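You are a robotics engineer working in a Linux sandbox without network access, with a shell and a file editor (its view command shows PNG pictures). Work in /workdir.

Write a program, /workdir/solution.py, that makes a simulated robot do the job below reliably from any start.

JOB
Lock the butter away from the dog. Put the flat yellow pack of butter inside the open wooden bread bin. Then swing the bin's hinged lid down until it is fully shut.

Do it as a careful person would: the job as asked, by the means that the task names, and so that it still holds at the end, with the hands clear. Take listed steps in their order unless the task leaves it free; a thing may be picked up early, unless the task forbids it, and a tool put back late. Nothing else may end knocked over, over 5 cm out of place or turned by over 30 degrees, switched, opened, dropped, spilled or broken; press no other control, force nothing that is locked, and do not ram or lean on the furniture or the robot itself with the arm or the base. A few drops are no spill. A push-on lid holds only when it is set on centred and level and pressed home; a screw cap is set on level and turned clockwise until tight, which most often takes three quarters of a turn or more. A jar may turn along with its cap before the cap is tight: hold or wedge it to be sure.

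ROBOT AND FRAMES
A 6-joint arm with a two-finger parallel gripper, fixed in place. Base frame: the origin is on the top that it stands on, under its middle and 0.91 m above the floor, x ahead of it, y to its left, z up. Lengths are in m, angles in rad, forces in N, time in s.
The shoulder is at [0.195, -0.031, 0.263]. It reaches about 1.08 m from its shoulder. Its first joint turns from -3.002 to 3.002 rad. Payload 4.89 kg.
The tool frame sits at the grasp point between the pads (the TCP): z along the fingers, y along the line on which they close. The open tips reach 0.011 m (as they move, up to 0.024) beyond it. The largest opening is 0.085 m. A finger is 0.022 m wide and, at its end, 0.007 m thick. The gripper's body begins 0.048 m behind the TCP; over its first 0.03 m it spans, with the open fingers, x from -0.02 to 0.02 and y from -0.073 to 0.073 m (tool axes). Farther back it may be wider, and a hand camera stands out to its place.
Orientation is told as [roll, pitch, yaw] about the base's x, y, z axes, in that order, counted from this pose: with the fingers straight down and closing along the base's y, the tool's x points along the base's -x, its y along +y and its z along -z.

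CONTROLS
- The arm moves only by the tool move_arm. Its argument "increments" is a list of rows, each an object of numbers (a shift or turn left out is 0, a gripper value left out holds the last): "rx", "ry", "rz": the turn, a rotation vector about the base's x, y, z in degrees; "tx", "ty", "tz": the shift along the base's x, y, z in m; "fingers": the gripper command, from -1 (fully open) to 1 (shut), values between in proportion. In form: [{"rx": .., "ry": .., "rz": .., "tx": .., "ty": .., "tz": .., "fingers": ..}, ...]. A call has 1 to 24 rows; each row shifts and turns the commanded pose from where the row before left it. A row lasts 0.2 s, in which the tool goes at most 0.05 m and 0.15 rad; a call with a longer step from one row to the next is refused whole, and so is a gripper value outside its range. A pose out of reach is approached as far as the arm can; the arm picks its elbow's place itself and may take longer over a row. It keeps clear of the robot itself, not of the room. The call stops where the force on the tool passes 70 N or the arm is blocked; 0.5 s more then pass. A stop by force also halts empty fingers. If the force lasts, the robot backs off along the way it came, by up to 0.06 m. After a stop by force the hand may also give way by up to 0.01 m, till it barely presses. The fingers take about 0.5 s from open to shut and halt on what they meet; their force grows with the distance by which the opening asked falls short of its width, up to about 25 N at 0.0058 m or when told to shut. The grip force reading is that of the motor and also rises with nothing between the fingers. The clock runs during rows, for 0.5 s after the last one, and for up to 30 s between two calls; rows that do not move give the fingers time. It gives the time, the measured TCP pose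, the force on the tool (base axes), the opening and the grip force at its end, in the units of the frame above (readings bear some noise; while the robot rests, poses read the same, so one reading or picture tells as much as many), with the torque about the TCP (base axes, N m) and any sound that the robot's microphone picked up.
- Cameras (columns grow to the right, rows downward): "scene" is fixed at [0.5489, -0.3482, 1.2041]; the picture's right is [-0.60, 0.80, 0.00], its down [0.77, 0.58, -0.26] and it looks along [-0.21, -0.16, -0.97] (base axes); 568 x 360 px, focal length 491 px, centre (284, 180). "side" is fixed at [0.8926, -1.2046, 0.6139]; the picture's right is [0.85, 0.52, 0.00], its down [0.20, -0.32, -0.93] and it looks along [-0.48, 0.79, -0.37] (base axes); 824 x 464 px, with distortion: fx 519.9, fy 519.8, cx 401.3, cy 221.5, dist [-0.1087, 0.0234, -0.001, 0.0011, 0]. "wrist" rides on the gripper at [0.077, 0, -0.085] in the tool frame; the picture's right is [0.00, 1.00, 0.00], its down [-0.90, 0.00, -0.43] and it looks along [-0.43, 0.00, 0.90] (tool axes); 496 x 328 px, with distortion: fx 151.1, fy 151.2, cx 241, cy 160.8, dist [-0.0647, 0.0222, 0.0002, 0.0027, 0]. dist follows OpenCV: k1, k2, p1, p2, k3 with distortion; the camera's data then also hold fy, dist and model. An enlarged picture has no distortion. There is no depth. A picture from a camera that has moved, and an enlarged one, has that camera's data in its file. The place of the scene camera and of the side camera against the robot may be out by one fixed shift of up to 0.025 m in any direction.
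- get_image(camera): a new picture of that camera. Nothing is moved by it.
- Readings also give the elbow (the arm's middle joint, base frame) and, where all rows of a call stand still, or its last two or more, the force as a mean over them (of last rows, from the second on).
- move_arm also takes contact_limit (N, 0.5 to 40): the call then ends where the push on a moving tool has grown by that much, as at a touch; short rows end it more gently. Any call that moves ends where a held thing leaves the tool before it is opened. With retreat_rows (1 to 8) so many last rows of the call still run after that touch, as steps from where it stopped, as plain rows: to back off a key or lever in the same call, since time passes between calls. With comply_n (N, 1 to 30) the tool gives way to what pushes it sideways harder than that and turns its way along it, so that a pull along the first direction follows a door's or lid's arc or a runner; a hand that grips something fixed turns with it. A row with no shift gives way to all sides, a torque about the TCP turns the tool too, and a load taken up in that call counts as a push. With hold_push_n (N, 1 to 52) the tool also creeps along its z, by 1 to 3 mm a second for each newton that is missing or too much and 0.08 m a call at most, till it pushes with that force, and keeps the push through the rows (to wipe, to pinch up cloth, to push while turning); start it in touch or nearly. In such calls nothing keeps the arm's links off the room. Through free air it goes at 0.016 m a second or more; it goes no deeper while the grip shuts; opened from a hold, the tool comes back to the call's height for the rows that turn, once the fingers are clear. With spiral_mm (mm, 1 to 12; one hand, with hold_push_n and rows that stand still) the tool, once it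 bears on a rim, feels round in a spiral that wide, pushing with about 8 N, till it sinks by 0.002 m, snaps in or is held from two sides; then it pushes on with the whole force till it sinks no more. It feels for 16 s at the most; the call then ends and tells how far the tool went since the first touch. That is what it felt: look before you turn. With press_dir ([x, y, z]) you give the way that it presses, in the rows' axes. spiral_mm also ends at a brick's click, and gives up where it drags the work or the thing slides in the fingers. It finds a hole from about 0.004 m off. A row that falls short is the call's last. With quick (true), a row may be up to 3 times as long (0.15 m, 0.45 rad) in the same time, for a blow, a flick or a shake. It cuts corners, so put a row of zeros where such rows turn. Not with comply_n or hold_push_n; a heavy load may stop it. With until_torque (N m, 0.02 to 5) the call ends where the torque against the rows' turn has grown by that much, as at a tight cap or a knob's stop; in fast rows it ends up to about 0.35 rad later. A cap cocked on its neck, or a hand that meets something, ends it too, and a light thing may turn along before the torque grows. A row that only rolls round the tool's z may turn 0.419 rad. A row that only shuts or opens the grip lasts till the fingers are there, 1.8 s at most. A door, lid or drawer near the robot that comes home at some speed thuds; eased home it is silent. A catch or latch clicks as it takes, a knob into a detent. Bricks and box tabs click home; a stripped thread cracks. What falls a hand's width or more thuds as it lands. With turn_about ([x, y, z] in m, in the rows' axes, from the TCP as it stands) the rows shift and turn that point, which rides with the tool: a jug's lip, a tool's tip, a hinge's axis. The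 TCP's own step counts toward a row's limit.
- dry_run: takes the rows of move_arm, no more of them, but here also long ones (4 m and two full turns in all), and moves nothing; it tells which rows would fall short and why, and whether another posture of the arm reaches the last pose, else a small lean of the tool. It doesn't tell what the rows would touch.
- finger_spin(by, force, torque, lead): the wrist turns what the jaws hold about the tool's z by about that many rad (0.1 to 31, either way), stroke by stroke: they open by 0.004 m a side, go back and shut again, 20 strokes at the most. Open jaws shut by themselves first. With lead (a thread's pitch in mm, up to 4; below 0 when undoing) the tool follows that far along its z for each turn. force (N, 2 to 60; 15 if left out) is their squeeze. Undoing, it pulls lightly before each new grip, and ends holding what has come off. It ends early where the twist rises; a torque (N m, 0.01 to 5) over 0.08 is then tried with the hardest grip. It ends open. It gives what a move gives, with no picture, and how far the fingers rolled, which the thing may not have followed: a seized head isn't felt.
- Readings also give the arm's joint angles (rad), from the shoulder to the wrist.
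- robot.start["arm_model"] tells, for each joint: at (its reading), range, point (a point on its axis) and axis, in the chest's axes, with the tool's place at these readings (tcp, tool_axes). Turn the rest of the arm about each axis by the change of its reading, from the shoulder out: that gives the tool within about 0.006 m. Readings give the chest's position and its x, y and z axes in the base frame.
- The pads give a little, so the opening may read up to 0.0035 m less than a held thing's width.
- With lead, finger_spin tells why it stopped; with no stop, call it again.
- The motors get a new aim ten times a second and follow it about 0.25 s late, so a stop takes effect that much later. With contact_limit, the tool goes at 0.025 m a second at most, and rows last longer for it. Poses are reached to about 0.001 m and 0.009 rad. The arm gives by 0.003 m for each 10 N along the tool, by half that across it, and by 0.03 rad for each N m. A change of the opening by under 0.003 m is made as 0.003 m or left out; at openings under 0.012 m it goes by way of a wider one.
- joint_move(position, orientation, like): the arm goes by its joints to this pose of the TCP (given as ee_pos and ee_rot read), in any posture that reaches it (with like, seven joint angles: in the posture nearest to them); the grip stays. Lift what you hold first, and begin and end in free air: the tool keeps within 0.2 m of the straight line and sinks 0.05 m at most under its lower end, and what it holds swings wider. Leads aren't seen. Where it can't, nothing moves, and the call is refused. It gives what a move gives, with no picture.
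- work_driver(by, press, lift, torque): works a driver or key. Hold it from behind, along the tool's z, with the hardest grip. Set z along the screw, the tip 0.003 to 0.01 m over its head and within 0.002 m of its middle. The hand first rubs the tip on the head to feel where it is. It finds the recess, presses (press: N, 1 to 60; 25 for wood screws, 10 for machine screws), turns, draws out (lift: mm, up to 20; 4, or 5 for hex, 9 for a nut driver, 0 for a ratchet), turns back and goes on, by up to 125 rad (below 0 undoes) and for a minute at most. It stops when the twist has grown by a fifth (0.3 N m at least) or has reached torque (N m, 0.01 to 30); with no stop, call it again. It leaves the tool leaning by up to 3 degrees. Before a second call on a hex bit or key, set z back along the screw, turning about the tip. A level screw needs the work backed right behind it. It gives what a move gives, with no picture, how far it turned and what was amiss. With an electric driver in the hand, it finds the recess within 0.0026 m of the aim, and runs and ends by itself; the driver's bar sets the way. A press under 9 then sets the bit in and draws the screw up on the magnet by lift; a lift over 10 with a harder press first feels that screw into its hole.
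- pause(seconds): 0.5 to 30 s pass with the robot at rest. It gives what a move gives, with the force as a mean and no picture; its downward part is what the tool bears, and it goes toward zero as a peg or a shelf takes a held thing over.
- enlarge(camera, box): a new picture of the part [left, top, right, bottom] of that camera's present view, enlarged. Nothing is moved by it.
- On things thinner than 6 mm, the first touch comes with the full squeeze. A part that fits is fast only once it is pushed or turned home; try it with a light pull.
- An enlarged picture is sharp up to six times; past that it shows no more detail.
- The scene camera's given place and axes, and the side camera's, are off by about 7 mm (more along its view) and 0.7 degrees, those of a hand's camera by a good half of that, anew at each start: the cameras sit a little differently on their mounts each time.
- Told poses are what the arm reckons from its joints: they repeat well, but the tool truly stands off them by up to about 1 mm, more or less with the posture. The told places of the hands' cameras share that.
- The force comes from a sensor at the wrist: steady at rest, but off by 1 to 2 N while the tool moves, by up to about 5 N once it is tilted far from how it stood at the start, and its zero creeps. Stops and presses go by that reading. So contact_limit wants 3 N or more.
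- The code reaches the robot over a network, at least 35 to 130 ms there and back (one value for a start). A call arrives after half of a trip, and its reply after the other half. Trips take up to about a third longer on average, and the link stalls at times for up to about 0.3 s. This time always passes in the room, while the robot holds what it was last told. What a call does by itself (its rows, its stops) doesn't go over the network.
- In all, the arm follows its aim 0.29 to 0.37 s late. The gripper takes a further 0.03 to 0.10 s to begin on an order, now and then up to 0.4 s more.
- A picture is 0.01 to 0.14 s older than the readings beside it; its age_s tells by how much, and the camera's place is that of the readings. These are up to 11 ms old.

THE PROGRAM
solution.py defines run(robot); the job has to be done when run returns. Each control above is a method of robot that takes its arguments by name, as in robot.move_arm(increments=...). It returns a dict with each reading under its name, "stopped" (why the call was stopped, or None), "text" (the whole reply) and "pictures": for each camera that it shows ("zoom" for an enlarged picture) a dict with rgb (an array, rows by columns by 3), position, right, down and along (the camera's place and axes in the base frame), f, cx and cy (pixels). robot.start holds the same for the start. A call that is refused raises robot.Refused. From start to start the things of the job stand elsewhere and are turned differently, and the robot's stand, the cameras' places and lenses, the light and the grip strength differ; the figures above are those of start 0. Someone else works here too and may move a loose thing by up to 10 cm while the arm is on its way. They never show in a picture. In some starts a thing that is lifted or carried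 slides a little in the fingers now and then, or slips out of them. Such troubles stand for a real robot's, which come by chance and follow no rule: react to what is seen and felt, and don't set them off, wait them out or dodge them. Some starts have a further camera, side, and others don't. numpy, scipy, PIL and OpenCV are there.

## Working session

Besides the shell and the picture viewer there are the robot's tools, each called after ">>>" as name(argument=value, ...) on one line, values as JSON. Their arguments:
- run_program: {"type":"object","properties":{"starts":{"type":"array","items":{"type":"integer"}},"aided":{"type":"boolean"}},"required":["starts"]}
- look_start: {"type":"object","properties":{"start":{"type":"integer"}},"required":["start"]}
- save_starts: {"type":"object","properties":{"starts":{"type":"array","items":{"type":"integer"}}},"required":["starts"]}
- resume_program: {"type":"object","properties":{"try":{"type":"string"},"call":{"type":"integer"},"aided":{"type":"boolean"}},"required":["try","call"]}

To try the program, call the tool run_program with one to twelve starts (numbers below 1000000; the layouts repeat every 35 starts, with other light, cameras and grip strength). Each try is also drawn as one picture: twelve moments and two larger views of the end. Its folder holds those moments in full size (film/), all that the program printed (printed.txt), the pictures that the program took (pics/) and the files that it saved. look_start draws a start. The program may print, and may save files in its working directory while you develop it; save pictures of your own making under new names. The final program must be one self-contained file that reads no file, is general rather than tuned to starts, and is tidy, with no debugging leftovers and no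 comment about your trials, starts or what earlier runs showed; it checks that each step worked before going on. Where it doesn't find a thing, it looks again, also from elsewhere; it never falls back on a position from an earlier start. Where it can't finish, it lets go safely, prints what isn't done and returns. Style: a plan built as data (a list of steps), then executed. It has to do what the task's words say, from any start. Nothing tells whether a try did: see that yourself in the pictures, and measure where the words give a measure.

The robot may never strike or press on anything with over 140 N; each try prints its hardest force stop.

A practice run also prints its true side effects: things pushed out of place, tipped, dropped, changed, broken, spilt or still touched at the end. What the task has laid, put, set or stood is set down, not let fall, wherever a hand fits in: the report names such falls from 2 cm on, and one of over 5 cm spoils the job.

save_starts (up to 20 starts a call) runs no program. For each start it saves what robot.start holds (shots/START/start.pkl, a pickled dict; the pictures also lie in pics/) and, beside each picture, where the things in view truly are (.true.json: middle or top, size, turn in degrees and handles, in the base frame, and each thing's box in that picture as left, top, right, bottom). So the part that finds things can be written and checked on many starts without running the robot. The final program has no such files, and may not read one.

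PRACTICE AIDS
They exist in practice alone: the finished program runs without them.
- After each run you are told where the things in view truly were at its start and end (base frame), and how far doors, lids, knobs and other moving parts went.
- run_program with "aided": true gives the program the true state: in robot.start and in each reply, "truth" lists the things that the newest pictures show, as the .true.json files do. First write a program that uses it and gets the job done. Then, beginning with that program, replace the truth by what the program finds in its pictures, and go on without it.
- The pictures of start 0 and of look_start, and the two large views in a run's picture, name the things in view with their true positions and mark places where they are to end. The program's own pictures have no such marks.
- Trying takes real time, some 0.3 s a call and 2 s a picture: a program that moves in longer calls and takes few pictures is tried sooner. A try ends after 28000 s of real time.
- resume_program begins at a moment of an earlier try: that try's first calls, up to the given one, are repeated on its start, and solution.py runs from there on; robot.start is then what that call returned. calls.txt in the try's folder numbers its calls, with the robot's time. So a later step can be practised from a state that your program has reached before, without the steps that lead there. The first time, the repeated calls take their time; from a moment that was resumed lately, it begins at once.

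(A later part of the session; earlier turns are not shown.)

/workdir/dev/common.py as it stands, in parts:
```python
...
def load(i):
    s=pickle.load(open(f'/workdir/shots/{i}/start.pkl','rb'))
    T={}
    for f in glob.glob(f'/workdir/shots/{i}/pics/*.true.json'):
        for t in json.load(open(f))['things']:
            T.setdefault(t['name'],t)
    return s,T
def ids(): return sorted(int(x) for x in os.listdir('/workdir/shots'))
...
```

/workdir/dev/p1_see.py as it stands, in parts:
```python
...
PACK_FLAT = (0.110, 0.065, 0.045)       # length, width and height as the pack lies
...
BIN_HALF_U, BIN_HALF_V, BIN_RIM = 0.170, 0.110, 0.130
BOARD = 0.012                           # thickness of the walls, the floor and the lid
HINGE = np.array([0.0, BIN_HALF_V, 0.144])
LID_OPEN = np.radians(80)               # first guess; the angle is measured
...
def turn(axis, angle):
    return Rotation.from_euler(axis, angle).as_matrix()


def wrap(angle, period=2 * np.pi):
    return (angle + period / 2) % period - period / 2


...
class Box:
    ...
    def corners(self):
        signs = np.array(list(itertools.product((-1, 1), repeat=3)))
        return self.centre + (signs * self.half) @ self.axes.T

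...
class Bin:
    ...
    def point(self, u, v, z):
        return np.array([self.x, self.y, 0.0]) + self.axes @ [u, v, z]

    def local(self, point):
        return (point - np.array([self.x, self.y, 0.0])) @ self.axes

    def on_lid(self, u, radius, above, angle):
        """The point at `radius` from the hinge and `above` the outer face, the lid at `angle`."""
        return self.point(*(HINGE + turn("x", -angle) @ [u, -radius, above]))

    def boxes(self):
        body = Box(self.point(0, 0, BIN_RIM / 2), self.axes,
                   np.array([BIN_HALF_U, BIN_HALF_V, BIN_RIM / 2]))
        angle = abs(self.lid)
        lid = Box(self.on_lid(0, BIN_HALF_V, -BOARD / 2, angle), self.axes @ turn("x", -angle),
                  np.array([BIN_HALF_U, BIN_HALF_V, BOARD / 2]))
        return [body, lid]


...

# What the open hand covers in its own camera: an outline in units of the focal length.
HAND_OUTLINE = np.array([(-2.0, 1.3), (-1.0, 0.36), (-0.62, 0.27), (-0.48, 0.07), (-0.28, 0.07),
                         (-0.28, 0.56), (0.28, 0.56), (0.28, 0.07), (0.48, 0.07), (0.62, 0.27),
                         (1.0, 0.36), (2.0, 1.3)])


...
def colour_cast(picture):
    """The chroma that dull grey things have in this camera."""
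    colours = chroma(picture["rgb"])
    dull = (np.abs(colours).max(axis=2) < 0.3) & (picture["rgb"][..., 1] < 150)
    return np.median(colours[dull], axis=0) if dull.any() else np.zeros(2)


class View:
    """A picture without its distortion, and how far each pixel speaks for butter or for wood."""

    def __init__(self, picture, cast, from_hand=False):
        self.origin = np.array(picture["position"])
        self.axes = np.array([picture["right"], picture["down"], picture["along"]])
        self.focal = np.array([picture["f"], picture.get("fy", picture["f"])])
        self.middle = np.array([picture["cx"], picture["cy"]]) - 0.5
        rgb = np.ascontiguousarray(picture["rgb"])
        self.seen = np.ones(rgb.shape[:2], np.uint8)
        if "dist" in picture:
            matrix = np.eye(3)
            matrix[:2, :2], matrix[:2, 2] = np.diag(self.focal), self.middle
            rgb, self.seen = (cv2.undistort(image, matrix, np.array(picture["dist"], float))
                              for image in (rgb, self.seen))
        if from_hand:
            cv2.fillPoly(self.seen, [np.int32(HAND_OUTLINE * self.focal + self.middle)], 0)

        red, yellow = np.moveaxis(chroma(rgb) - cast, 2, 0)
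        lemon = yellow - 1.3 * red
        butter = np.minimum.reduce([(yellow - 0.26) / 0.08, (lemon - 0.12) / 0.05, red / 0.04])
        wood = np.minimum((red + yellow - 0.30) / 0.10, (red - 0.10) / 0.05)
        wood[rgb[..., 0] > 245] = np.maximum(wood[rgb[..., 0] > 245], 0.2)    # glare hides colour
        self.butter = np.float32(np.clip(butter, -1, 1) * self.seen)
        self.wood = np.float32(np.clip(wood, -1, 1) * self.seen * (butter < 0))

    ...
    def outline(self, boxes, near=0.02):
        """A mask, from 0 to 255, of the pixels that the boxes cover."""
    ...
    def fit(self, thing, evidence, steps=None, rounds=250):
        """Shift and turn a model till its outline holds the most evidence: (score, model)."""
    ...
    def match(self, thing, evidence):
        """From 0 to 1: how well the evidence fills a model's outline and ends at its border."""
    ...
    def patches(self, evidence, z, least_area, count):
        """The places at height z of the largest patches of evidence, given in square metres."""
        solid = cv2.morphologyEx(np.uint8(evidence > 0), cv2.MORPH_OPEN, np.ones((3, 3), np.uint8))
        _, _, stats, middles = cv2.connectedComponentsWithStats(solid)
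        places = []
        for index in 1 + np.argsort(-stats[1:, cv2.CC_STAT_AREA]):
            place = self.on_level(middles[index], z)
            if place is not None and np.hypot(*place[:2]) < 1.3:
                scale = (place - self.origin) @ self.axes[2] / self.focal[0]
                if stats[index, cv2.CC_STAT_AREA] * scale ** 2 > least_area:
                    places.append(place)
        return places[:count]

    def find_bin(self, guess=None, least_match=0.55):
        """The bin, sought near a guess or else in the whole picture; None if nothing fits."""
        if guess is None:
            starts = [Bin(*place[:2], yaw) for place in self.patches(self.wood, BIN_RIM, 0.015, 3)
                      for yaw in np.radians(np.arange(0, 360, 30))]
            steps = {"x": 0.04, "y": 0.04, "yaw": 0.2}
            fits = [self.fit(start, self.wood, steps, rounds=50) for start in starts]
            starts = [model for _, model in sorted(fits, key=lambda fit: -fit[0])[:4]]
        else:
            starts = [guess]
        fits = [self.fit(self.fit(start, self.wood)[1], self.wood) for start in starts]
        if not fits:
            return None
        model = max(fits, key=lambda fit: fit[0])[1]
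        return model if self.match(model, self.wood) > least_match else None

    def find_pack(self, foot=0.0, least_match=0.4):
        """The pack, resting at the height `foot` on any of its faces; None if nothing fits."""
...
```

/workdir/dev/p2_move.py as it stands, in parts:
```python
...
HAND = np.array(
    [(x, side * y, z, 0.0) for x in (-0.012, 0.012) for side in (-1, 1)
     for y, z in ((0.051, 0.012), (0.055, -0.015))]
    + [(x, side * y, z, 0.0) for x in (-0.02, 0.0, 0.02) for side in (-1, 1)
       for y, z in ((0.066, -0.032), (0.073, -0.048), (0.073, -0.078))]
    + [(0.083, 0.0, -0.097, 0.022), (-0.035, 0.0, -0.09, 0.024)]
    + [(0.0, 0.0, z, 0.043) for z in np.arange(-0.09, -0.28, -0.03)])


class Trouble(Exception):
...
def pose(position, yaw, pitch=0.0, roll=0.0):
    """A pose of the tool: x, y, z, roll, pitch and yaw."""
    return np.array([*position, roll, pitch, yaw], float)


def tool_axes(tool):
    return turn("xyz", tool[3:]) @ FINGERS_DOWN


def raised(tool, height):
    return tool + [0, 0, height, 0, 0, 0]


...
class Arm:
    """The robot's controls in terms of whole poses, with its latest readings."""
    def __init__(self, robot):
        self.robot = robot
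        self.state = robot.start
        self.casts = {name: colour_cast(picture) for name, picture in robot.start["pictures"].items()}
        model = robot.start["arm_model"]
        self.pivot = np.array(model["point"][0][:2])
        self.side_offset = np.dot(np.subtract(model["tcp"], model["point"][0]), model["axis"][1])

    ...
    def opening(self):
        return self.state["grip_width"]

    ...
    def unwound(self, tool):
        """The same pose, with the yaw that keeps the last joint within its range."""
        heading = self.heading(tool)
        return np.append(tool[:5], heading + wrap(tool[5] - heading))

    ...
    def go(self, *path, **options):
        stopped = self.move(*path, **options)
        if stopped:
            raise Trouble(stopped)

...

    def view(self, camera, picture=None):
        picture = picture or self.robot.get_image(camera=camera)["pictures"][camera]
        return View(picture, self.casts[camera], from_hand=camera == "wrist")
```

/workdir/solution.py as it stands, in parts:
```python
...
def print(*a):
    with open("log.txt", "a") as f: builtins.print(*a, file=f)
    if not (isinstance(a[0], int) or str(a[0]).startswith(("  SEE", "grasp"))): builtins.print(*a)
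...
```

View /workdir/view/a.png

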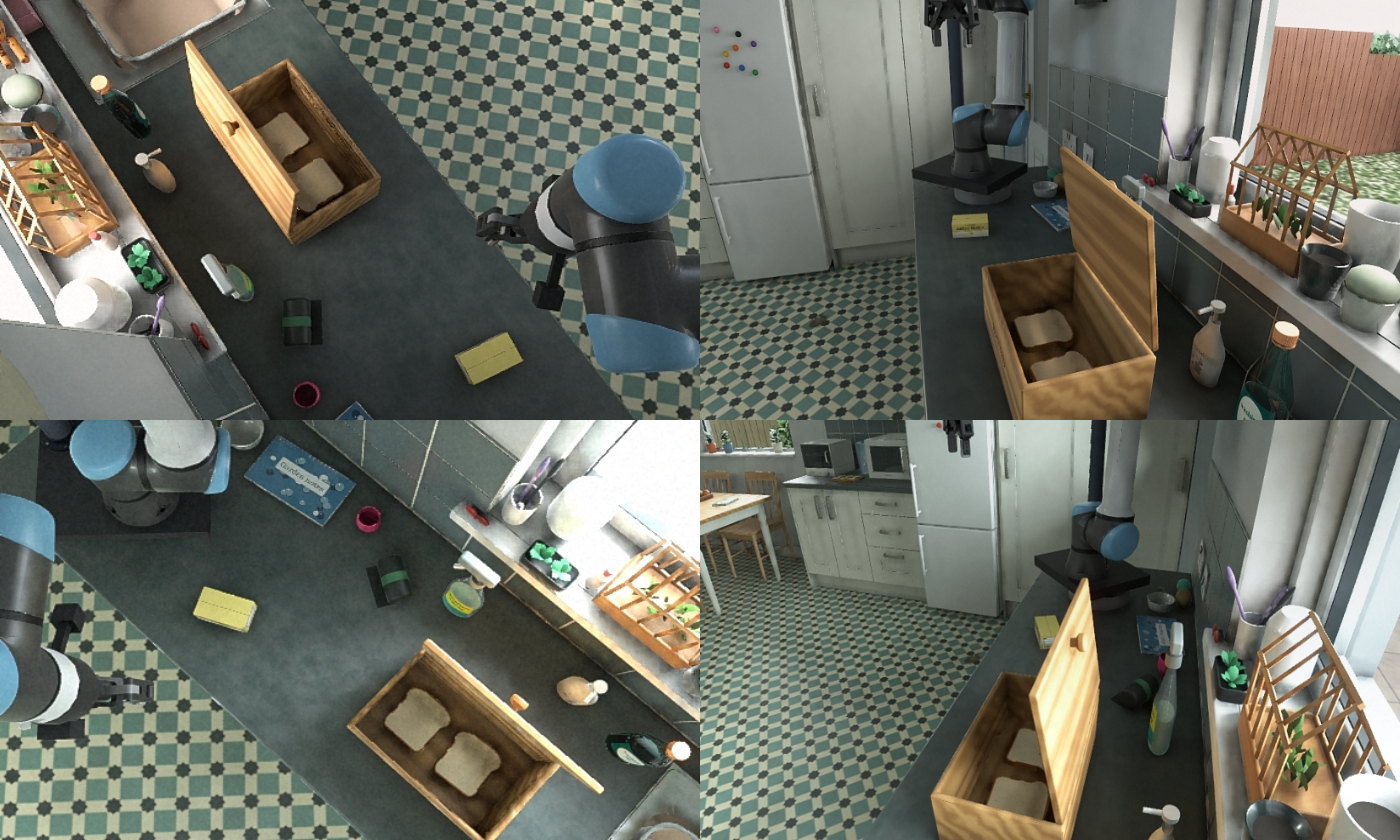

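```bash
cd /workdir/dev; cat > x1.py <<'E'

def run(robot):
    arm = Arm(robot)
    arm.go(pose([0.45, 0.3, 0.3], 0.3))
    def ok(r, ang, z, yawrel, pitch, roll, verbose=False):
        p = np.array([0.06 + r*np.cos(ang), r*np.sin(ang), z])
        t = arm.unwound(pose(p, ang + yawrel, pitch, roll))
        rows = arm.rows([raised(t, 0.1), t], 0.2, 0.8)
        rep = robot.dry_run(increments=rows)["text"]
        if verbose: print(rep)
        return "fall short" not in rep, rep
    ang = np.radians(35)
    for z, yawrel, pitch, roll in [(0.026,0,0,0),(0.026,np.pi-0.6,0,0),(0.026,1.57,0,0),(0.026,-1.57,0,0),(0.1,0,0,0),(0.2,0,0,0),
        (0.026,0,0.2,0),(0.026,0,0.4,0),(0.026,0,0.6,0),(0.026,1.57,0.2,0),(0.026,1.57,0.4,0),(0.026,1.57,0.6,0),(0.026,1.57,-0.2,0),(0.026,1.57,-0.4,0),(0.026,1.57,-0.6,0),
        (0.026,-1.57,0.4,0),(0.026,-1.57,-0.4,0),(0.026,1.57,0,0.1),(0.026,1.57,0,0.2),(0.026,1.57,0.4,0.1),(0.026,1.57,-0.4,0.1)]:
        lo, hi = 0.14, 0.40
        last = ""
        for _ in range(6):
            m = (lo+hi)/2
            good, rep = ok(m, ang, z, yawrel, pitch, roll)
            if good: hi = m
            else: lo = m; last = rep
        print(z, round(yawrel,2), pitch, roll, "rmin %.3f" % hi, last[17:110])
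E
cat p1_see.py p2_move.py x1.py > ../solution.py
```

```text
(no output)
```

>>> run_program(starts=[34], aided=true)

```text
start 34: the program ran to its end; ended at 10 s after 127 calls; force stops 0; side effects: none; picture: runs/012_start34/film.png
truly, at the start (base frame, m): salted butter box middle [0.281, 0.153, 0.023], turned -53.0 degrees; bread bin inside top [0.643, 0.629, 0.012], turned 45.0 degrees; bread bin lid middle [0.584, 0.689, 0.253], turned to 80.0 degrees (shut 0.0, open 88.0)
truly, at the end (base frame, m): salted butter box middle [0.281, 0.153, 0.023], turned -53.0 degrees; bread bin inside top [0.643, 0.629, 0.012], turned 45.0 degrees; bread bin lid middle [0.584, 0.689, 0.253], turned to 80.0 degrees (shut 0.0, open 88.0); spray trigger middle [0.311, 0.65, 0.213], turned to -0.0 degrees (shut 0.0, open 22.0); bin liner roll middle [0.285, 0.534, 0.028], turned 13.0 degrees; slice of bread middle [0.591, 0.576, 0.019]; kitchen spray bottle middle [0.334, 0.674, 0.134], turned 45.0 degrees; red ribbon bow middle [0.22, 0.678, 0.235], turned 45.0 degrees
truly, parts that move: bread bin lid turns from 0 (shut) to 88 (open) degrees: 80 at the start, 80 to 80 on the way, 80 at the end; spray trigger turns from 0 (shut) to 22 (open) degrees: -0 at the start, -0 to -0 on the way, -0 at the end
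e arm would meet the robot's body; short by 0.008 m and 0.0 rad; no clear po
0.026 2.54 0 0 rmin 0.286  row 5 (row 5: the arm would meet the robot's body; short by 0.008 m and 0.0 rad; no clear po
0.026 1.57 0 0 rmin 0.286  row 4 (row 4: the arm would meet the robot's body; short by 0.006 m and 0.0 rad; no clear po
0.026 -1.57 0 0 rmin 0.286  row 3 (row 3: the arm would meet the robot's body; short by 0.008 m and 0.0 rad; no clear po
0.1 0 0 0 rmin 0.266  row 3 (row 3: the arm would meet the robot's body; short by 0.006 m and 0.0 rad; no clear po
0.2 0 0 0 rmin 0.197  row 3 (row 3: the arm would meet the robot's body; short by 0.033 m and 0.0 rad; another pos
0.026 0 0.2 0 rmin 0.233  row 3 (row 3: the arm would meet the robot's body; short by 0.009 m and 0.0 rad; no clear po
0.026 0 0.4 0 rmin 0.185  row 3 (row 3: the arm would meet the robot's body; short by 0.02 m and 0.0 rad; no clear pos
0.026 0 0.6 0 rmin 0.164  row 3 (row 3: the arm would meet the robot's body; short by 0.079 m and 0.0 rad; another pos
0.026 1.57 0.2 0 rmin 0.282  row 4 (row 4: the arm would meet the robot's body; short by 0.022 m and 0.0 rad; no clear po
0.026 1.57 0.4 0 rmin 0.270  row 4 (row 4: the arm would meet the robot's body; short by 0.037 m and 0.0 rad; no clear po
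0.026 1.57 0.6 0 rmin 0.250  row 5 (row 5: the arm would meet the robot's body; short by 0.055 m and 0.0 rad; no clear po
0.026 1.57 -0.2 0 rmin 0.278  row 4 (row 4: the arm would meet the robot's body; short by 0.009 m and 0.0 rad; no clear po
0.026 1.57 -0.4 0 rmin 0.262  row 4 (row 4: the arm would meet the robot's body; short by 0.031 m and 0.0 rad; no clear po
0.026 1.57 -0.6 0 rmin 0.238  row 5 (row 5: the arm would meet the robot's body; short by 0.02 m and 0.0 rad; no clear pos
0.026 -1.57 0.4 0 rmin 0.262  row 4 (row 4: the arm would meet the robot's body; short by 0.031 m and 0.0 rad; no clear po
0.026 -1.57 -0.4 0 rmin 0.270  row 4 (row 4: the arm would meet the robot's body; short by 0.041 m and 0.0 rad; no clear po
0.026 1.57 0 0.1 rmin 0.258  row 4 (row 4: the arm would meet the robot's body; short by 0.016 m and 0.0 rad; no clear po
0.026 1.57 0 0.2 rmin 0.233  row 4 (row 4: the arm would meet the robot's body; short by 0.009 m and 0.0 rad; no clear po
0.026 1.57 0.4 0.1 rmin 0.246  row 4 (row 4: the arm would meet the robot's body; short by 0.022 m and 0.0 rad; no clear po
0.026 1.57 -0.4 0.1 rmin 0.238  row 4 (row 4: the arm would meet the robot's body; short by 0.022 m and 0.0 rad; no clear po
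```

```bash
cd /workdir/dev; cat > t_held.py <<'E'
import pickle,sys,glob,time
exec(open('p1_see.py').read()+open('p2_move.py').read())
@dataclass
class Held:
    tool: np.ndarray
    size: tuple
    along: float
    below: float
    slant: float
    aside: float = 0.0
    STEPS = {"along": 0.006, "below": 0.006, "slant": 0.1, "aside": 0.003}
    def boxes(self):
        axes = tool_axes(self.tool)
        return [Box(self.tool[:3] + axes @ [self.along, self.aside, self.below], axes @ turn("y", self.slant), np.array(self.size)/2)]
for d in sorted(glob.glob('/workdir/runs/011_start*')):
    cast=colour_cast(pickle.load(open(d+'/v000_wrist.pkl','rb'))[0])
    for f in sorted(glob.glob(d+'/v*_wrist.pkl')):
        p,T,s=pickle.load(open(f,'rb'))
        if not 0.06<s['grip_width']<0.07: continue
        tool=np.array([*s['ee_pos'],*s['ee_rot']]); v=View(p,cast,True); t0=time.time()
        m=v.fit(v.fit(Held(tool,PACK_FLAT,0,0.003,0),v.butter)[1],v.butter)[1]
        rel=(np.array(T['salted butter box']['centre'])-tool[:3])@tool_axes(tool)
        out=f"{f[18:-10]} z {tool[2]:.3f} fit {m.along*1e3:.1f} {m.aside*1e3:.1f} {m.below*1e3:.1f} slant {np.degrees(m.slant):.1f} match {v.match(m,v.butter):.2f} true {np.round(rel*1e3)} tilt {T['salted butter box']['tilt']} {time.time()-t0:.2f}s"
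        t=T['bread bin inside']; c=t.get('centre',t.get('top')); B=Bin(c[0],c[1],np.radians(t['yaw']))
        if abs(B.local(tool[:3])[0])<0.1:
            for dx in (0,0.02):
                b=v.find_bin(replace(B,x=B.x+dx,yaw=B.yaw+dx*3),0.0); e=B.local(b.point(0,0,0))*1e3
                out+=f" | bin {e[0]:.0f} {e[1]:.0f} {np.degrees(b.yaw-B.yaw):.1f} lid {np.degrees(b.lid):.0f} m {v.match(b,v.wood):.2f}"
        print(out)
E
python t_held.py
```

```text
start1/v015 z 0.027 fit 4.1 1.4 -18.0 slant -14.1 match 0.96 true [3. 0. 4.] tilt 0 0.03s
start1/v017 z 0.096 fit 4.3 2.1 -17.7 slant -14.0 match 0.96 true [ 4. -0.  4.] tilt 0 0.03s
start1/v019 z 0.187 fit 4.0 1.3 -17.3 slant -14.2 match 0.97 true [4. 1. 4.] tilt 1 0.03s
start1/v022 z 0.186 fit 4.2 1.5 -18.3 slant -14.2 match 0.95 true [ 4. -0.  4.] tilt 4 0.03s | bin -38 -3 -0.2 lid 71 m 0.94 | bin -28 -3 -0.2 lid 74 m 0.94
start1/v024 z 0.083 fit 4.2 1.3 -19.8 slant -14.6 match 0.97 true [4. 1. 5.] tilt 3 0.03s | bin -12 15 12.3 lid 73 m 1.00 | bin 16 20 10.9 lid 79 m 1.00
start12/v015 z 0.026 fit 1.7 -2.4 -10.9 slant -14.0 match 0.96 true [ 3. -0.  3.] tilt 0 0.03s
start12/v017 z 0.096 fit 1.6 -2.6 -11.0 slant -14.2 match 0.96 true [ 3. -0.  4.] tilt 0 0.03s
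start12/v019 z 0.186 fit 3.0 -3.1 -0.7 slant -12.3 match 0.98 true [ 3. -0. 10.] tilt 1 0.02s
start12/v022 z 0.186 fit 3.4 -3.2 6.8 slant -11.5 match 0.98 true [ 3.  1. 16.] tilt 5 0.03s | bin -1 -4 0.1 lid 93 m 0.99 | bin -1 -4 0.3 lid 93 m 0.99
start26/v015 z 0.026 fit -1.5 1.3 -5.4 slant -15.1 match 0.97 true [-0. -1.  3.] tilt 0 0.03s
start26/v017 z 0.096 fit -1.6 1.1 -5.1 slant -15.0 match 0.96 true [-1. -1.  4.] tilt 0 0.03s
start26/v019 z 0.186 fit -1.8 0.6 -5.3 slant -15.0 match 0.97 true [ 1. -1.  4.] tilt 0 0.03s
start26/v022 z 0.187 fit 0.7 0.4 3.9 slant -2.7 match 0.91 true [ 1. -2.  4.] tilt 3 0.02s | bin 1 7 0.4 lid 45 m 0.98 | bin 1 7 0.4 lid 44 m 0.98
start26/v024 z 0.081 fit -1.4 0.2 -9.1 slant -15.5 match 0.98 true [ 0. -1.  3.] tilt 3 0.03s | bin -9 17 10.6 lid 64 m 1.00 | bin 23 0 23.8 lid 79 m 1.00
start3/v015 z 0.026 fit -0.1 -3.7 -3.8 slant -9.5 match 0.93 true [5. 0. 3.] tilt 0 0.03s
start4/v021 z 0.026 fit -1.2 -1.5 1.3 slant -13.9 match 0.98 true [3. 0. 3.] tilt 0 0.03s
start4/v023 z 0.096 fit -1.3 -1.5 1.9 slant -13.9 match 0.97 true [4. 0. 4.] tilt 0 0.03s
start4/v025 z 0.186 fit -1.3 -1.4 1.9 slant -14.0 match 0.97 true [3. 1. 4.] tilt 0 0.03s
start4/v028 z 0.186 fit -0.7 -1.2 0.5 slant -13.9 match 0.96 true [4. 1. 3.] tilt 4 0.03s | bin -22 5 -0.1 lid 72 m 0.95 | bin 5 5 0.1 lid 44 m 0.99
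start4/v030 z 0.081 fit -1.2 -1.6 -2.1 slant -14.6 match 0.99 true [3. 1. 3.] tilt 4 0.03s | bin -5 23 4.1 lid 74 m 0.99 | bin 19 25 3.7 lid 84 m 0.99
start7/v015 z 0.026 fit 1.7 -0.9 -2.4 slant -12.0 match 0.98 true [8. 0. 3.] tilt 0 0.03s
start7/v017 z 0.096 fit 1.8 -1.2 -1.9 slant -12.6 match 0.98 true [8. 0. 4.] tilt 0 0.03s
start7/v019 z 0.186 fit 2.0 -1.4 -1.7 slant -12.5 match 0.98 true [ 8. -1.  4.] tilt 0 0.03s
start7/v022 z 0.186 fit 2.3 -0.6 -3.5 slant -12.5 match 0.97 true [8. 0. 4.] tilt 3 0.02s | bin -4 3 -0.3 lid 73 m 0.96 | bin -14 3 -0.4 lid 71 m 0.96
start7/v024 z 0.082 fit 2.2 -1.1 -5.3 slant -12.7 match 0.98 true [ 8. -0.  4.] tilt 3 0.03s | bin -16 -18 1.5 lid 85 m 1.00 | bin 62 -15 1.7 lid 89 m 1.00
```

```bash
cd /workdir/dev; cat > t_held2.py <<'E'
exec(open('t_held.py').read().split("for d in sorted")[0])
ims=[]
for d,n in (('1',17),('4',23),('12',22),('26',22)):
    d='/workdir/runs/011_start'+d
    cast=colour_cast(pickle.load(open(d+'/v000_wrist.pkl','rb'))[0])
    p,T,s=pickle.load(open(f'{d}/v{n:03d}_wrist.pkl','rb'))
    tool=np.array([*s['ee_pos'],*s['ee_rot']]); v=View(p,cast,True)
    rel=(np.array(T['salted butter box']['centre'])-tool[:3])@tool_axes(tool)
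    m=v.fit(v.fit(Held(tool,PACK_FLAT,0,0.003,0),v.butter)[1],v.butter)[1]
    K=np.eye(3);K[:2,:2]=np.diag(v.focal);K[:2,2]=v.middle
    im=cv2.undistort(p['rgb'],K,np.array(p['dist']))[:,:,::-1].copy()
    im[v.seen==0]//=2
    im=cv2.resize(im,None,fx=2.5,fy=2.5,interpolation=cv2.INTER_CUBIC)
    for mm,col in ((Held(tool,PACK_FLAT,rel[0],rel[2],0),(0,255,0)),(m,(0,0,255))):
        P=(mm.boxes()[0].corners()-v.origin)@v.axes.T; q=((P[:,:2]/P[:,2:]*v.focal+v.middle+.5)*2.5).astype(int)
        for i in range(8):
            for b in (1,2,4):
                if i&b==0: cv2.line(im,tuple(q[i]),tuple(q[i|b]),col,1,cv2.LINE_AA)
    ims.append(im[220:800,400:820])
cv2.imwrite('/workdir/view/a.png',np.hstack(ims))
E
python t_held2.py
```

```text
(no output)
```

View /workdir/view/a.png

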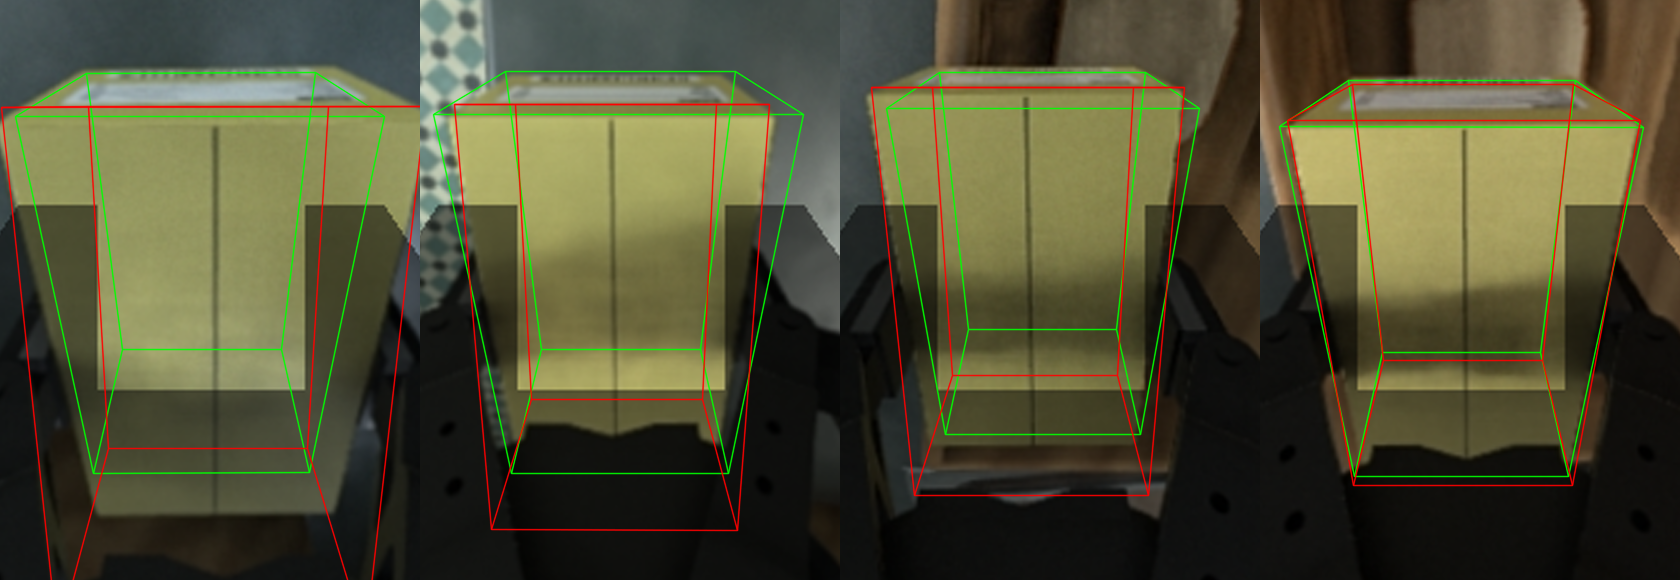

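```bash
cd /workdir/dev; cat > t_held3.py <<'E'
exec(open('t_held.py').read().split("for d in sorted")[0])
def held_evidence(view):
    solid = cv2.morphologyEx(np.uint8(view.butter > 0), cv2.MORPH_OPEN, np.ones((3, 3), np.uint8))
    contours = cv2.findContours(solid, cv2.RETR_EXTERNAL, cv2.CHAIN_APPROX_SIMPLE)[0]
    ev = -np.ones(solid.shape, np.float32)
    cv2.fillConvexPoly(ev, cv2.convexHull(max(contours, key=cv2.contourArea)), 1)
    ev[int(view.middle[1] + 0.56 * view.focal[1]):] = 0
    return ev
for d in sorted(glob.glob('/workdir/runs/011_start*')):
    cast=colour_cast(pickle.load(open(d+'/v000_wrist.pkl','rb'))[0])
    for f in sorted(glob.glob(d+'/v*_wrist.pkl')):
        p,T,s=pickle.load(open(f,'rb'))
        if not 0.06<s['grip_width']<0.07: continue
        tool=np.array([*s['ee_pos'],*s['ee_rot']]); v=View(p,cast,False); t0=time.time()
        ev=held_evidence(v)
        m=v.fit(v.fit(Held(tool,PACK_FLAT,0,0.003,0),ev)[1],ev)[1]
        rel=(np.array(T['salted butter box']['centre'])-tool[:3])@tool_axes(tool)
        out=f"{f[18:-10]} z {tool[2]:.3f} fit {m.along*1e3:.1f} {m.aside*1e3:.1f} {m.below*1e3:.1f} slant {np.degrees(m.slant):.1f} match {v.match(m,ev):.2f} true {np.round(rel*1e3)} tilt {T['salted butter box']['tilt']} {time.time()-t0:.2f}s"
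        print(out)
E
python t_held3.py
```

```text
start1/v015 z 0.027 fit 7.0 2.0 -7.7 slant 0.0 match 0.99 true [3. 0. 4.] tilt 0 0.03s
start1/v017 z 0.096 fit 6.9 2.6 -8.1 slant -0.9 match 0.99 true [ 4. -0.  4.] tilt 0 0.03s
start1/v019 z 0.187 fit 4.7 1.6 -10.1 slant -4.7 match 0.98 true [4. 1. 4.] tilt 1 0.04s
start1/v022 z 0.186 fit 7.3 1.8 -8.6 slant -1.0 match 0.99 true [ 4. -0.  4.] tilt 4 0.03s
start1/v024 z 0.083 fit 4.9 1.4 -13.0 slant -6.7 match 0.96 true [4. 1. 5.] tilt 3 0.03s
start12/v015 z 0.026 fit 4.4 -2.4 -1.0 slant -0.9 match 0.99 true [ 3. -0.  3.] tilt 0 0.03s
start12/v017 z 0.096 fit 4.3 -2.5 -1.0 slant -0.8 match 0.99 true [ 3. -0.  4.] tilt 0 0.03s
start12/v019 z 0.186 fit 4.3 -2.8 4.8 slant -3.7 match 0.98 true [ 3. -0. 10.] tilt 1 0.02s
start12/v022 z 0.186 fit 5.6 -4.0 7.0 slant -7.2 match 0.97 true [ 3.  1. 16.] tilt 5 0.02s
start26/v015 z 0.026 fit 0.2 1.1 4.8 slant -1.5 match 0.98 true [-0. -1.  3.] tilt 0 0.02s
start26/v017 z 0.096 fit 1.6 1.4 3.9 slant -1.2 match 0.97 true [-1. -1.  4.] tilt 0 0.03s
start26/v019 z 0.186 fit 0.5 0.7 4.5 slant -0.6 match 0.99 true [ 1. -1.  4.] tilt 0 0.02s
start26/v022 z 0.187 fit 2.0 0.5 4.6 slant -0.5 match 0.99 true [ 1. -2.  4.] tilt 3 0.03s
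start26/v024 z 0.081 fit -0.4 -0.6 -2.6 slant -7.8 match 0.97 true [ 0. -1.  3.] tilt 3 0.03s
start3/v015 z 0.026 fit -6.6 -3.6 1.5 slant -2.7 match 0.94 true [5. 0. 3.] tilt 0 0.03s
start4/v021 z 0.026 fit 1.3 -1.4 9.8 slant -0.7 match 0.99 true [3. 0. 3.] tilt 0 0.03s
start4/v023 z 0.096 fit 0.3 -1.3 9.8 slant -1.8 match 0.98 true [4. 0. 4.] tilt 0 0.02s
start4/v025 z 0.186 fit 1.5 -1.3 9.6 slant -0.8 match 0.99 true [3. 1. 4.] tilt 0 0.03s
start4/v028 z 0.186 fit 2.8 -1.8 8.1 slant -1.3 match 0.98 true [4. 1. 3.] tilt 4 0.03s
start4/v030 z 0.081 fit -1.8 -2.0 2.6 slant -8.9 match 0.97 true [3. 1. 3.] tilt 4 0.03s
start7/v015 z 0.026 fit 1.5 -0.9 2.5 slant -4.9 match 0.98 true [8. 0. 3.] tilt 0 0.03s
start7/v017 z 0.096 fit 1.9 -1.0 3.6 slant -4.5 match 0.98 true [8. 0. 4.] tilt 0 0.03s
start7/v019 z 0.186 fit 2.6 -1.0 2.8 slant -5.3 match 0.98 true [ 8. -1.  4.] tilt 0 0.03s
start7/v022 z 0.186 fit 5.3 -0.6 4.8 slant -0.9 match 0.99 true [8. 0. 4.] tilt 3 0.03s
start7/v024 z 0.082 fit 1.6 -1.3 1.9 slant -3.3 match 0.97 true [ 8. -0.  4.] tilt 3 0.03s
```

```bash
cd /workdir/dev; mkdir -p old; cp p1_see.py p2_move.py p3_job.py spy.py old/
python - <<'E'
s=open('p1_see.py').read()

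s=s.replace('''def wrap(angle, period=2 * np.pi):
    return (angle + period / 2) % period - period / 2
''','''def wrap(angle):
    return (angle + np.pi) % (2 * np.pi) - np.pi


def on_lid(radius, above, angle):
    """v and z of the point at `radius` from the hinge and `above` the lid's outer face."""
    return (HINGE + turn("x", -angle) @ [0.0, -radius, above])[1:]
''')

s=s.replace('''@dataclass
class Bin:
''','''@dataclass
class HeldPack:
    """The pack between the fingers: its middle, counted from the TCP along its own axes."""
    tcp: np.ndarray
    axes: np.ndarray
    size: tuple
    along: float = 0.0
    aside: float = 0.0
    below: float = 0.0

    STEPS = {"along": 0.006, "aside": 0.003, "below": 0.006}

    def boxes(self):
        centre = self.tcp + self.axes @ [self.along, self.aside, self.below]
        return [Box(centre, self.axes, np.array(self.size) / 2)]


@dataclass
class Bin:
''')

s=s.replace('''    def on_lid(self, u, radius, above, angle):
        """The point at `radius` from the hinge and `above` the outer face, the lid at `angle`."""
        return self.point(*(HINGE + turn("x", -angle) @ [u, -radius, above]))
''','''    def surrounds(self, point):
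        return (np.abs(self.local(point)[:2]) < [BIN_HALF_U, BIN_HALF_V]).all()
''')
s=s.replace('''        lid = Box(self.on_lid(0, BIN_HALF_V, -BOARD / 2, angle), self.axes @ turn("x", -angle),
                  np.array([BIN_HALF_U, BIN_HALF_V, BOARD / 2]))
''','''        lid = Box(self.point(0, *on_lid(BIN_HALF_V, -BOARD / 2, angle)),
                  self.axes @ turn("x", -angle), np.array([BIN_HALF_U, BIN_HALF_V, BOARD / 2]))
''')

s=s.replace('''# What the open hand covers in its own camera: an outline in units of the focal length.
HAND_OUTLINE = np.array([(-2.0, 1.3), (-1.0, 0.36), (-0.62, 0.27), (-0.48, 0.07), (-0.28, 0.07),
                         (-0.28, 0.56), (0.28, 0.56), (0.28, 0.07), (0.48, 0.07), (0.62, 0.27),
                         (1.0, 0.36), (2.0, 1.3)])
''','''# What the hand may cover in its own camera: outlines in units of the focal length.
OPEN_HAND = np.array([(-2.0, 1.3), (-1.0, 0.36), (-0.62, 0.27), (-0.48, 0.07), (-0.28, 0.07),
                      (-0.28, 0.56), (0.28, 0.56), (0.28, 0.07), (0.48, 0.07), (0.62, 0.27),
                      (1.0, 0.36), (2.0, 1.3)])
PALM = np.array([(-2.0, 1.3), (-2.0, 0.56), (2.0, 0.56), (2.0, 1.3)])
''')
s=s.replace('''class View:
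''','''def solid(evidence):
    """A mask of the positive evidence without its specks."""
    return cv2.morphologyEx(np.uint8(evidence > 0), cv2.MORPH_OPEN, np.ones((3, 3), np.uint8))


class View:
''')
s=s.replace("def __init__(self, picture, cast, from_hand=False):","def __init__(self, picture, cast, hidden=None):")
s=s.replace('''        if from_hand:
            cv2.fillPoly(self.seen, [np.int32(HAND_OUTLINE * self.focal + self.middle)], 0)''','''        if hidden is not None:
            cv2.fillPoly(self.seen, [np.int32(hidden * self.focal + self.middle)], 0)''')
s=s.replace('''        solid = cv2.morphologyEx(np.uint8(evidence > 0), cv2.MORPH_OPEN, np.ones((3, 3), np.uint8))
        _, _, stats, middles = cv2.connectedComponentsWithStats(solid)''','''        _, _, stats, middles = cv2.connectedComponentsWithStats(solid(evidence))''')
s=s.replace('''            starts = [guess]
''','''            starts = [replace(guess, lid=angle) for angle in (0.0, LID_OPEN / 2, LID_OPEN)]
''')
s=s.replace('''        return model if self.match(model, self.wood) > least_match else None
''','''        if self.match(model, self.wood) < least_match:
            return None
        return replace(model, lid=abs(model.lid))
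''')
s+='''
    def find_held(self, guess):
        """The pack between the fingers, its printed labels filled in; None if nothing fits."""
        patches = cv2.findContours(solid(self.butter), cv2.RETR_EXTERNAL, cv2.CHAIN_APPROX_NONE)[0]
        if not patches:
            return None
        hull = cv2.convexHull(max(patches, key=cv2.contourArea))
        evidence = cv2.fillConvexPoly(-np.ones_like(self.butter), hull, 1) * self.seen
        model = self.fit(self.fit(guess, evidence)[1], evidence)[1]
        return model if self.match(model, evidence) > 0.75 else None
'''
open('p1_see.py','w').write(s)

s=open('p2_move.py').read()
s=s.replace('''    def view(self, camera, picture=None):
        picture = picture or self.robot.get_image(camera=camera)["pictures"][camera]
        return View(picture, self.casts[camera], from_hand=camera == "wrist")
''','''    def view(self, camera, hidden=None):
        picture = self.robot.get_image(camera=camera)["pictures"][camera]
        return View(picture, self.casts[camera], hidden)
''')
s=s.replace('''        model = robot.start["arm_model"]
''','''        self.fixed_cameras = sorted(set(self.casts) - {"wrist"})
        model = robot.start["arm_model"]
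''')
s=s.replace('''np.arange(-0.09, -0.28, -0.03)])
''','''np.arange(-0.09, -0.28, -0.03)])
LOADED_HAND = np.vstack([HAND, (0.0, 0.0, 0.005, 0.07)])
''')
open('p2_move.py','w').write(s)
E
cat > t_held4.py <<'E'
import pickle,glob
exec(open('p1_see.py').read()+open('p2_move.py').read())
for d in sorted(glob.glob('/workdir/runs/011_start*')):
    cast=colour_cast(pickle.load(open(d+'/v000_wrist.pkl','rb'))[0]); out=d[18:]
    for f in sorted(glob.glob(d+'/v*_wrist.pkl')):
        p,T,s=pickle.load(open(f,'rb'))
        if not 0.06<s['grip_width']<0.07: continue
        tool=np.array([*s['ee_pos'],*s['ee_rot']]); v=View(p,cast,PALM)
        m=v.find_held(HeldPack(tool[:3],tool_axes(tool),PACK_FLAT))
        rel=(np.array(T['salted butter box']['centre'])-tool[:3])@tool_axes(tool)
        out+=f" | {m.along*1e3:.0f},{m.below*1e3:.1f} ({rel[0]*1e3:.0f},{rel[2]*1e3:.0f})"
    print(out)
E
python t_held4.py
cat > t_fp.py <<'E'
from common import *
exec(open('p1_see.py').read()+open('p2_move.py').read())
res=[]
for i in ids():
    s,T=load(i); c=np.array(T['salted butter box']['centre']); t=T['bread bin inside']; C=t.get('centre',t.get('top')); B=Bin(C[0],C[1],np.radians(t['yaw']))
    for cam,p in s['pictures'].items():
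        v=View(p,colour_cast(p),OPEN_HAND if cam=='wrist' else None)
        m=v.outline([Box(c,np.eye(3),np.array([.1,.1,.05]))])>0; v.butter[m]=-1
        f=v.find_pack(0,0.3)
        if f: res.append((round(v.match(f,v.butter),2),i,cam,np.round(B.local(f.centre)[:2],2).tolist(),f.size[2]))
for r in sorted(res,reverse=True)[:25]: print(r)
print(len(res))
E
python t_fp.py
```

```text
start1 | 7,-7.7 (3,4) | 7,-7.6 (4,4) | 3,-7.5 (4,4) | 7,-8.0 (4,4) | 3,-8.8 (4,5)
start12 | 4,-0.5 (3,3) | 4,-0.6 (3,4) | 4,6.2 (3,10) | 4,9.5 (3,16)
start26 | 0,5.6 (-0,3) | 1,5.6 (-1,4) | 0,4.9 (1,4) | 2,5.1 (1,4) | -3,1.5 (0,3)
start3 | -8,3.2 (5,3)
start34
start4 | 1,10.5 (3,3) | 0,10.6 (4,4) | 1,10.2 (3,4) | 2,8.8 (4,3) | -5,7.1 (3,3)
start7 | -0,4.9 (8,3) | 0,5.7 (8,4) | 1,5.6 (8,4) | 5,5.1 (8,4) | 0,4.0 (8,4)
start8
(np.float64(0.72), 23, 'side', [-0.1, 0.67], 0.045)
(np.float64(0.5), 72, 'side', [-0.08, 0.41], 0.045)
(np.float64(0.48), 71, 'side', [-0.06, 0.4], 0.045)
(np.float64(0.42), 89, 'side', [-0.04, 0.36], 0.065)
(np.float64(0.4), 63, 'side', [-0.09, 0.38], 0.045)
(np.float64(0.36), 8, 'wrist', [-0.16, 0.25], 0.045)
6
```

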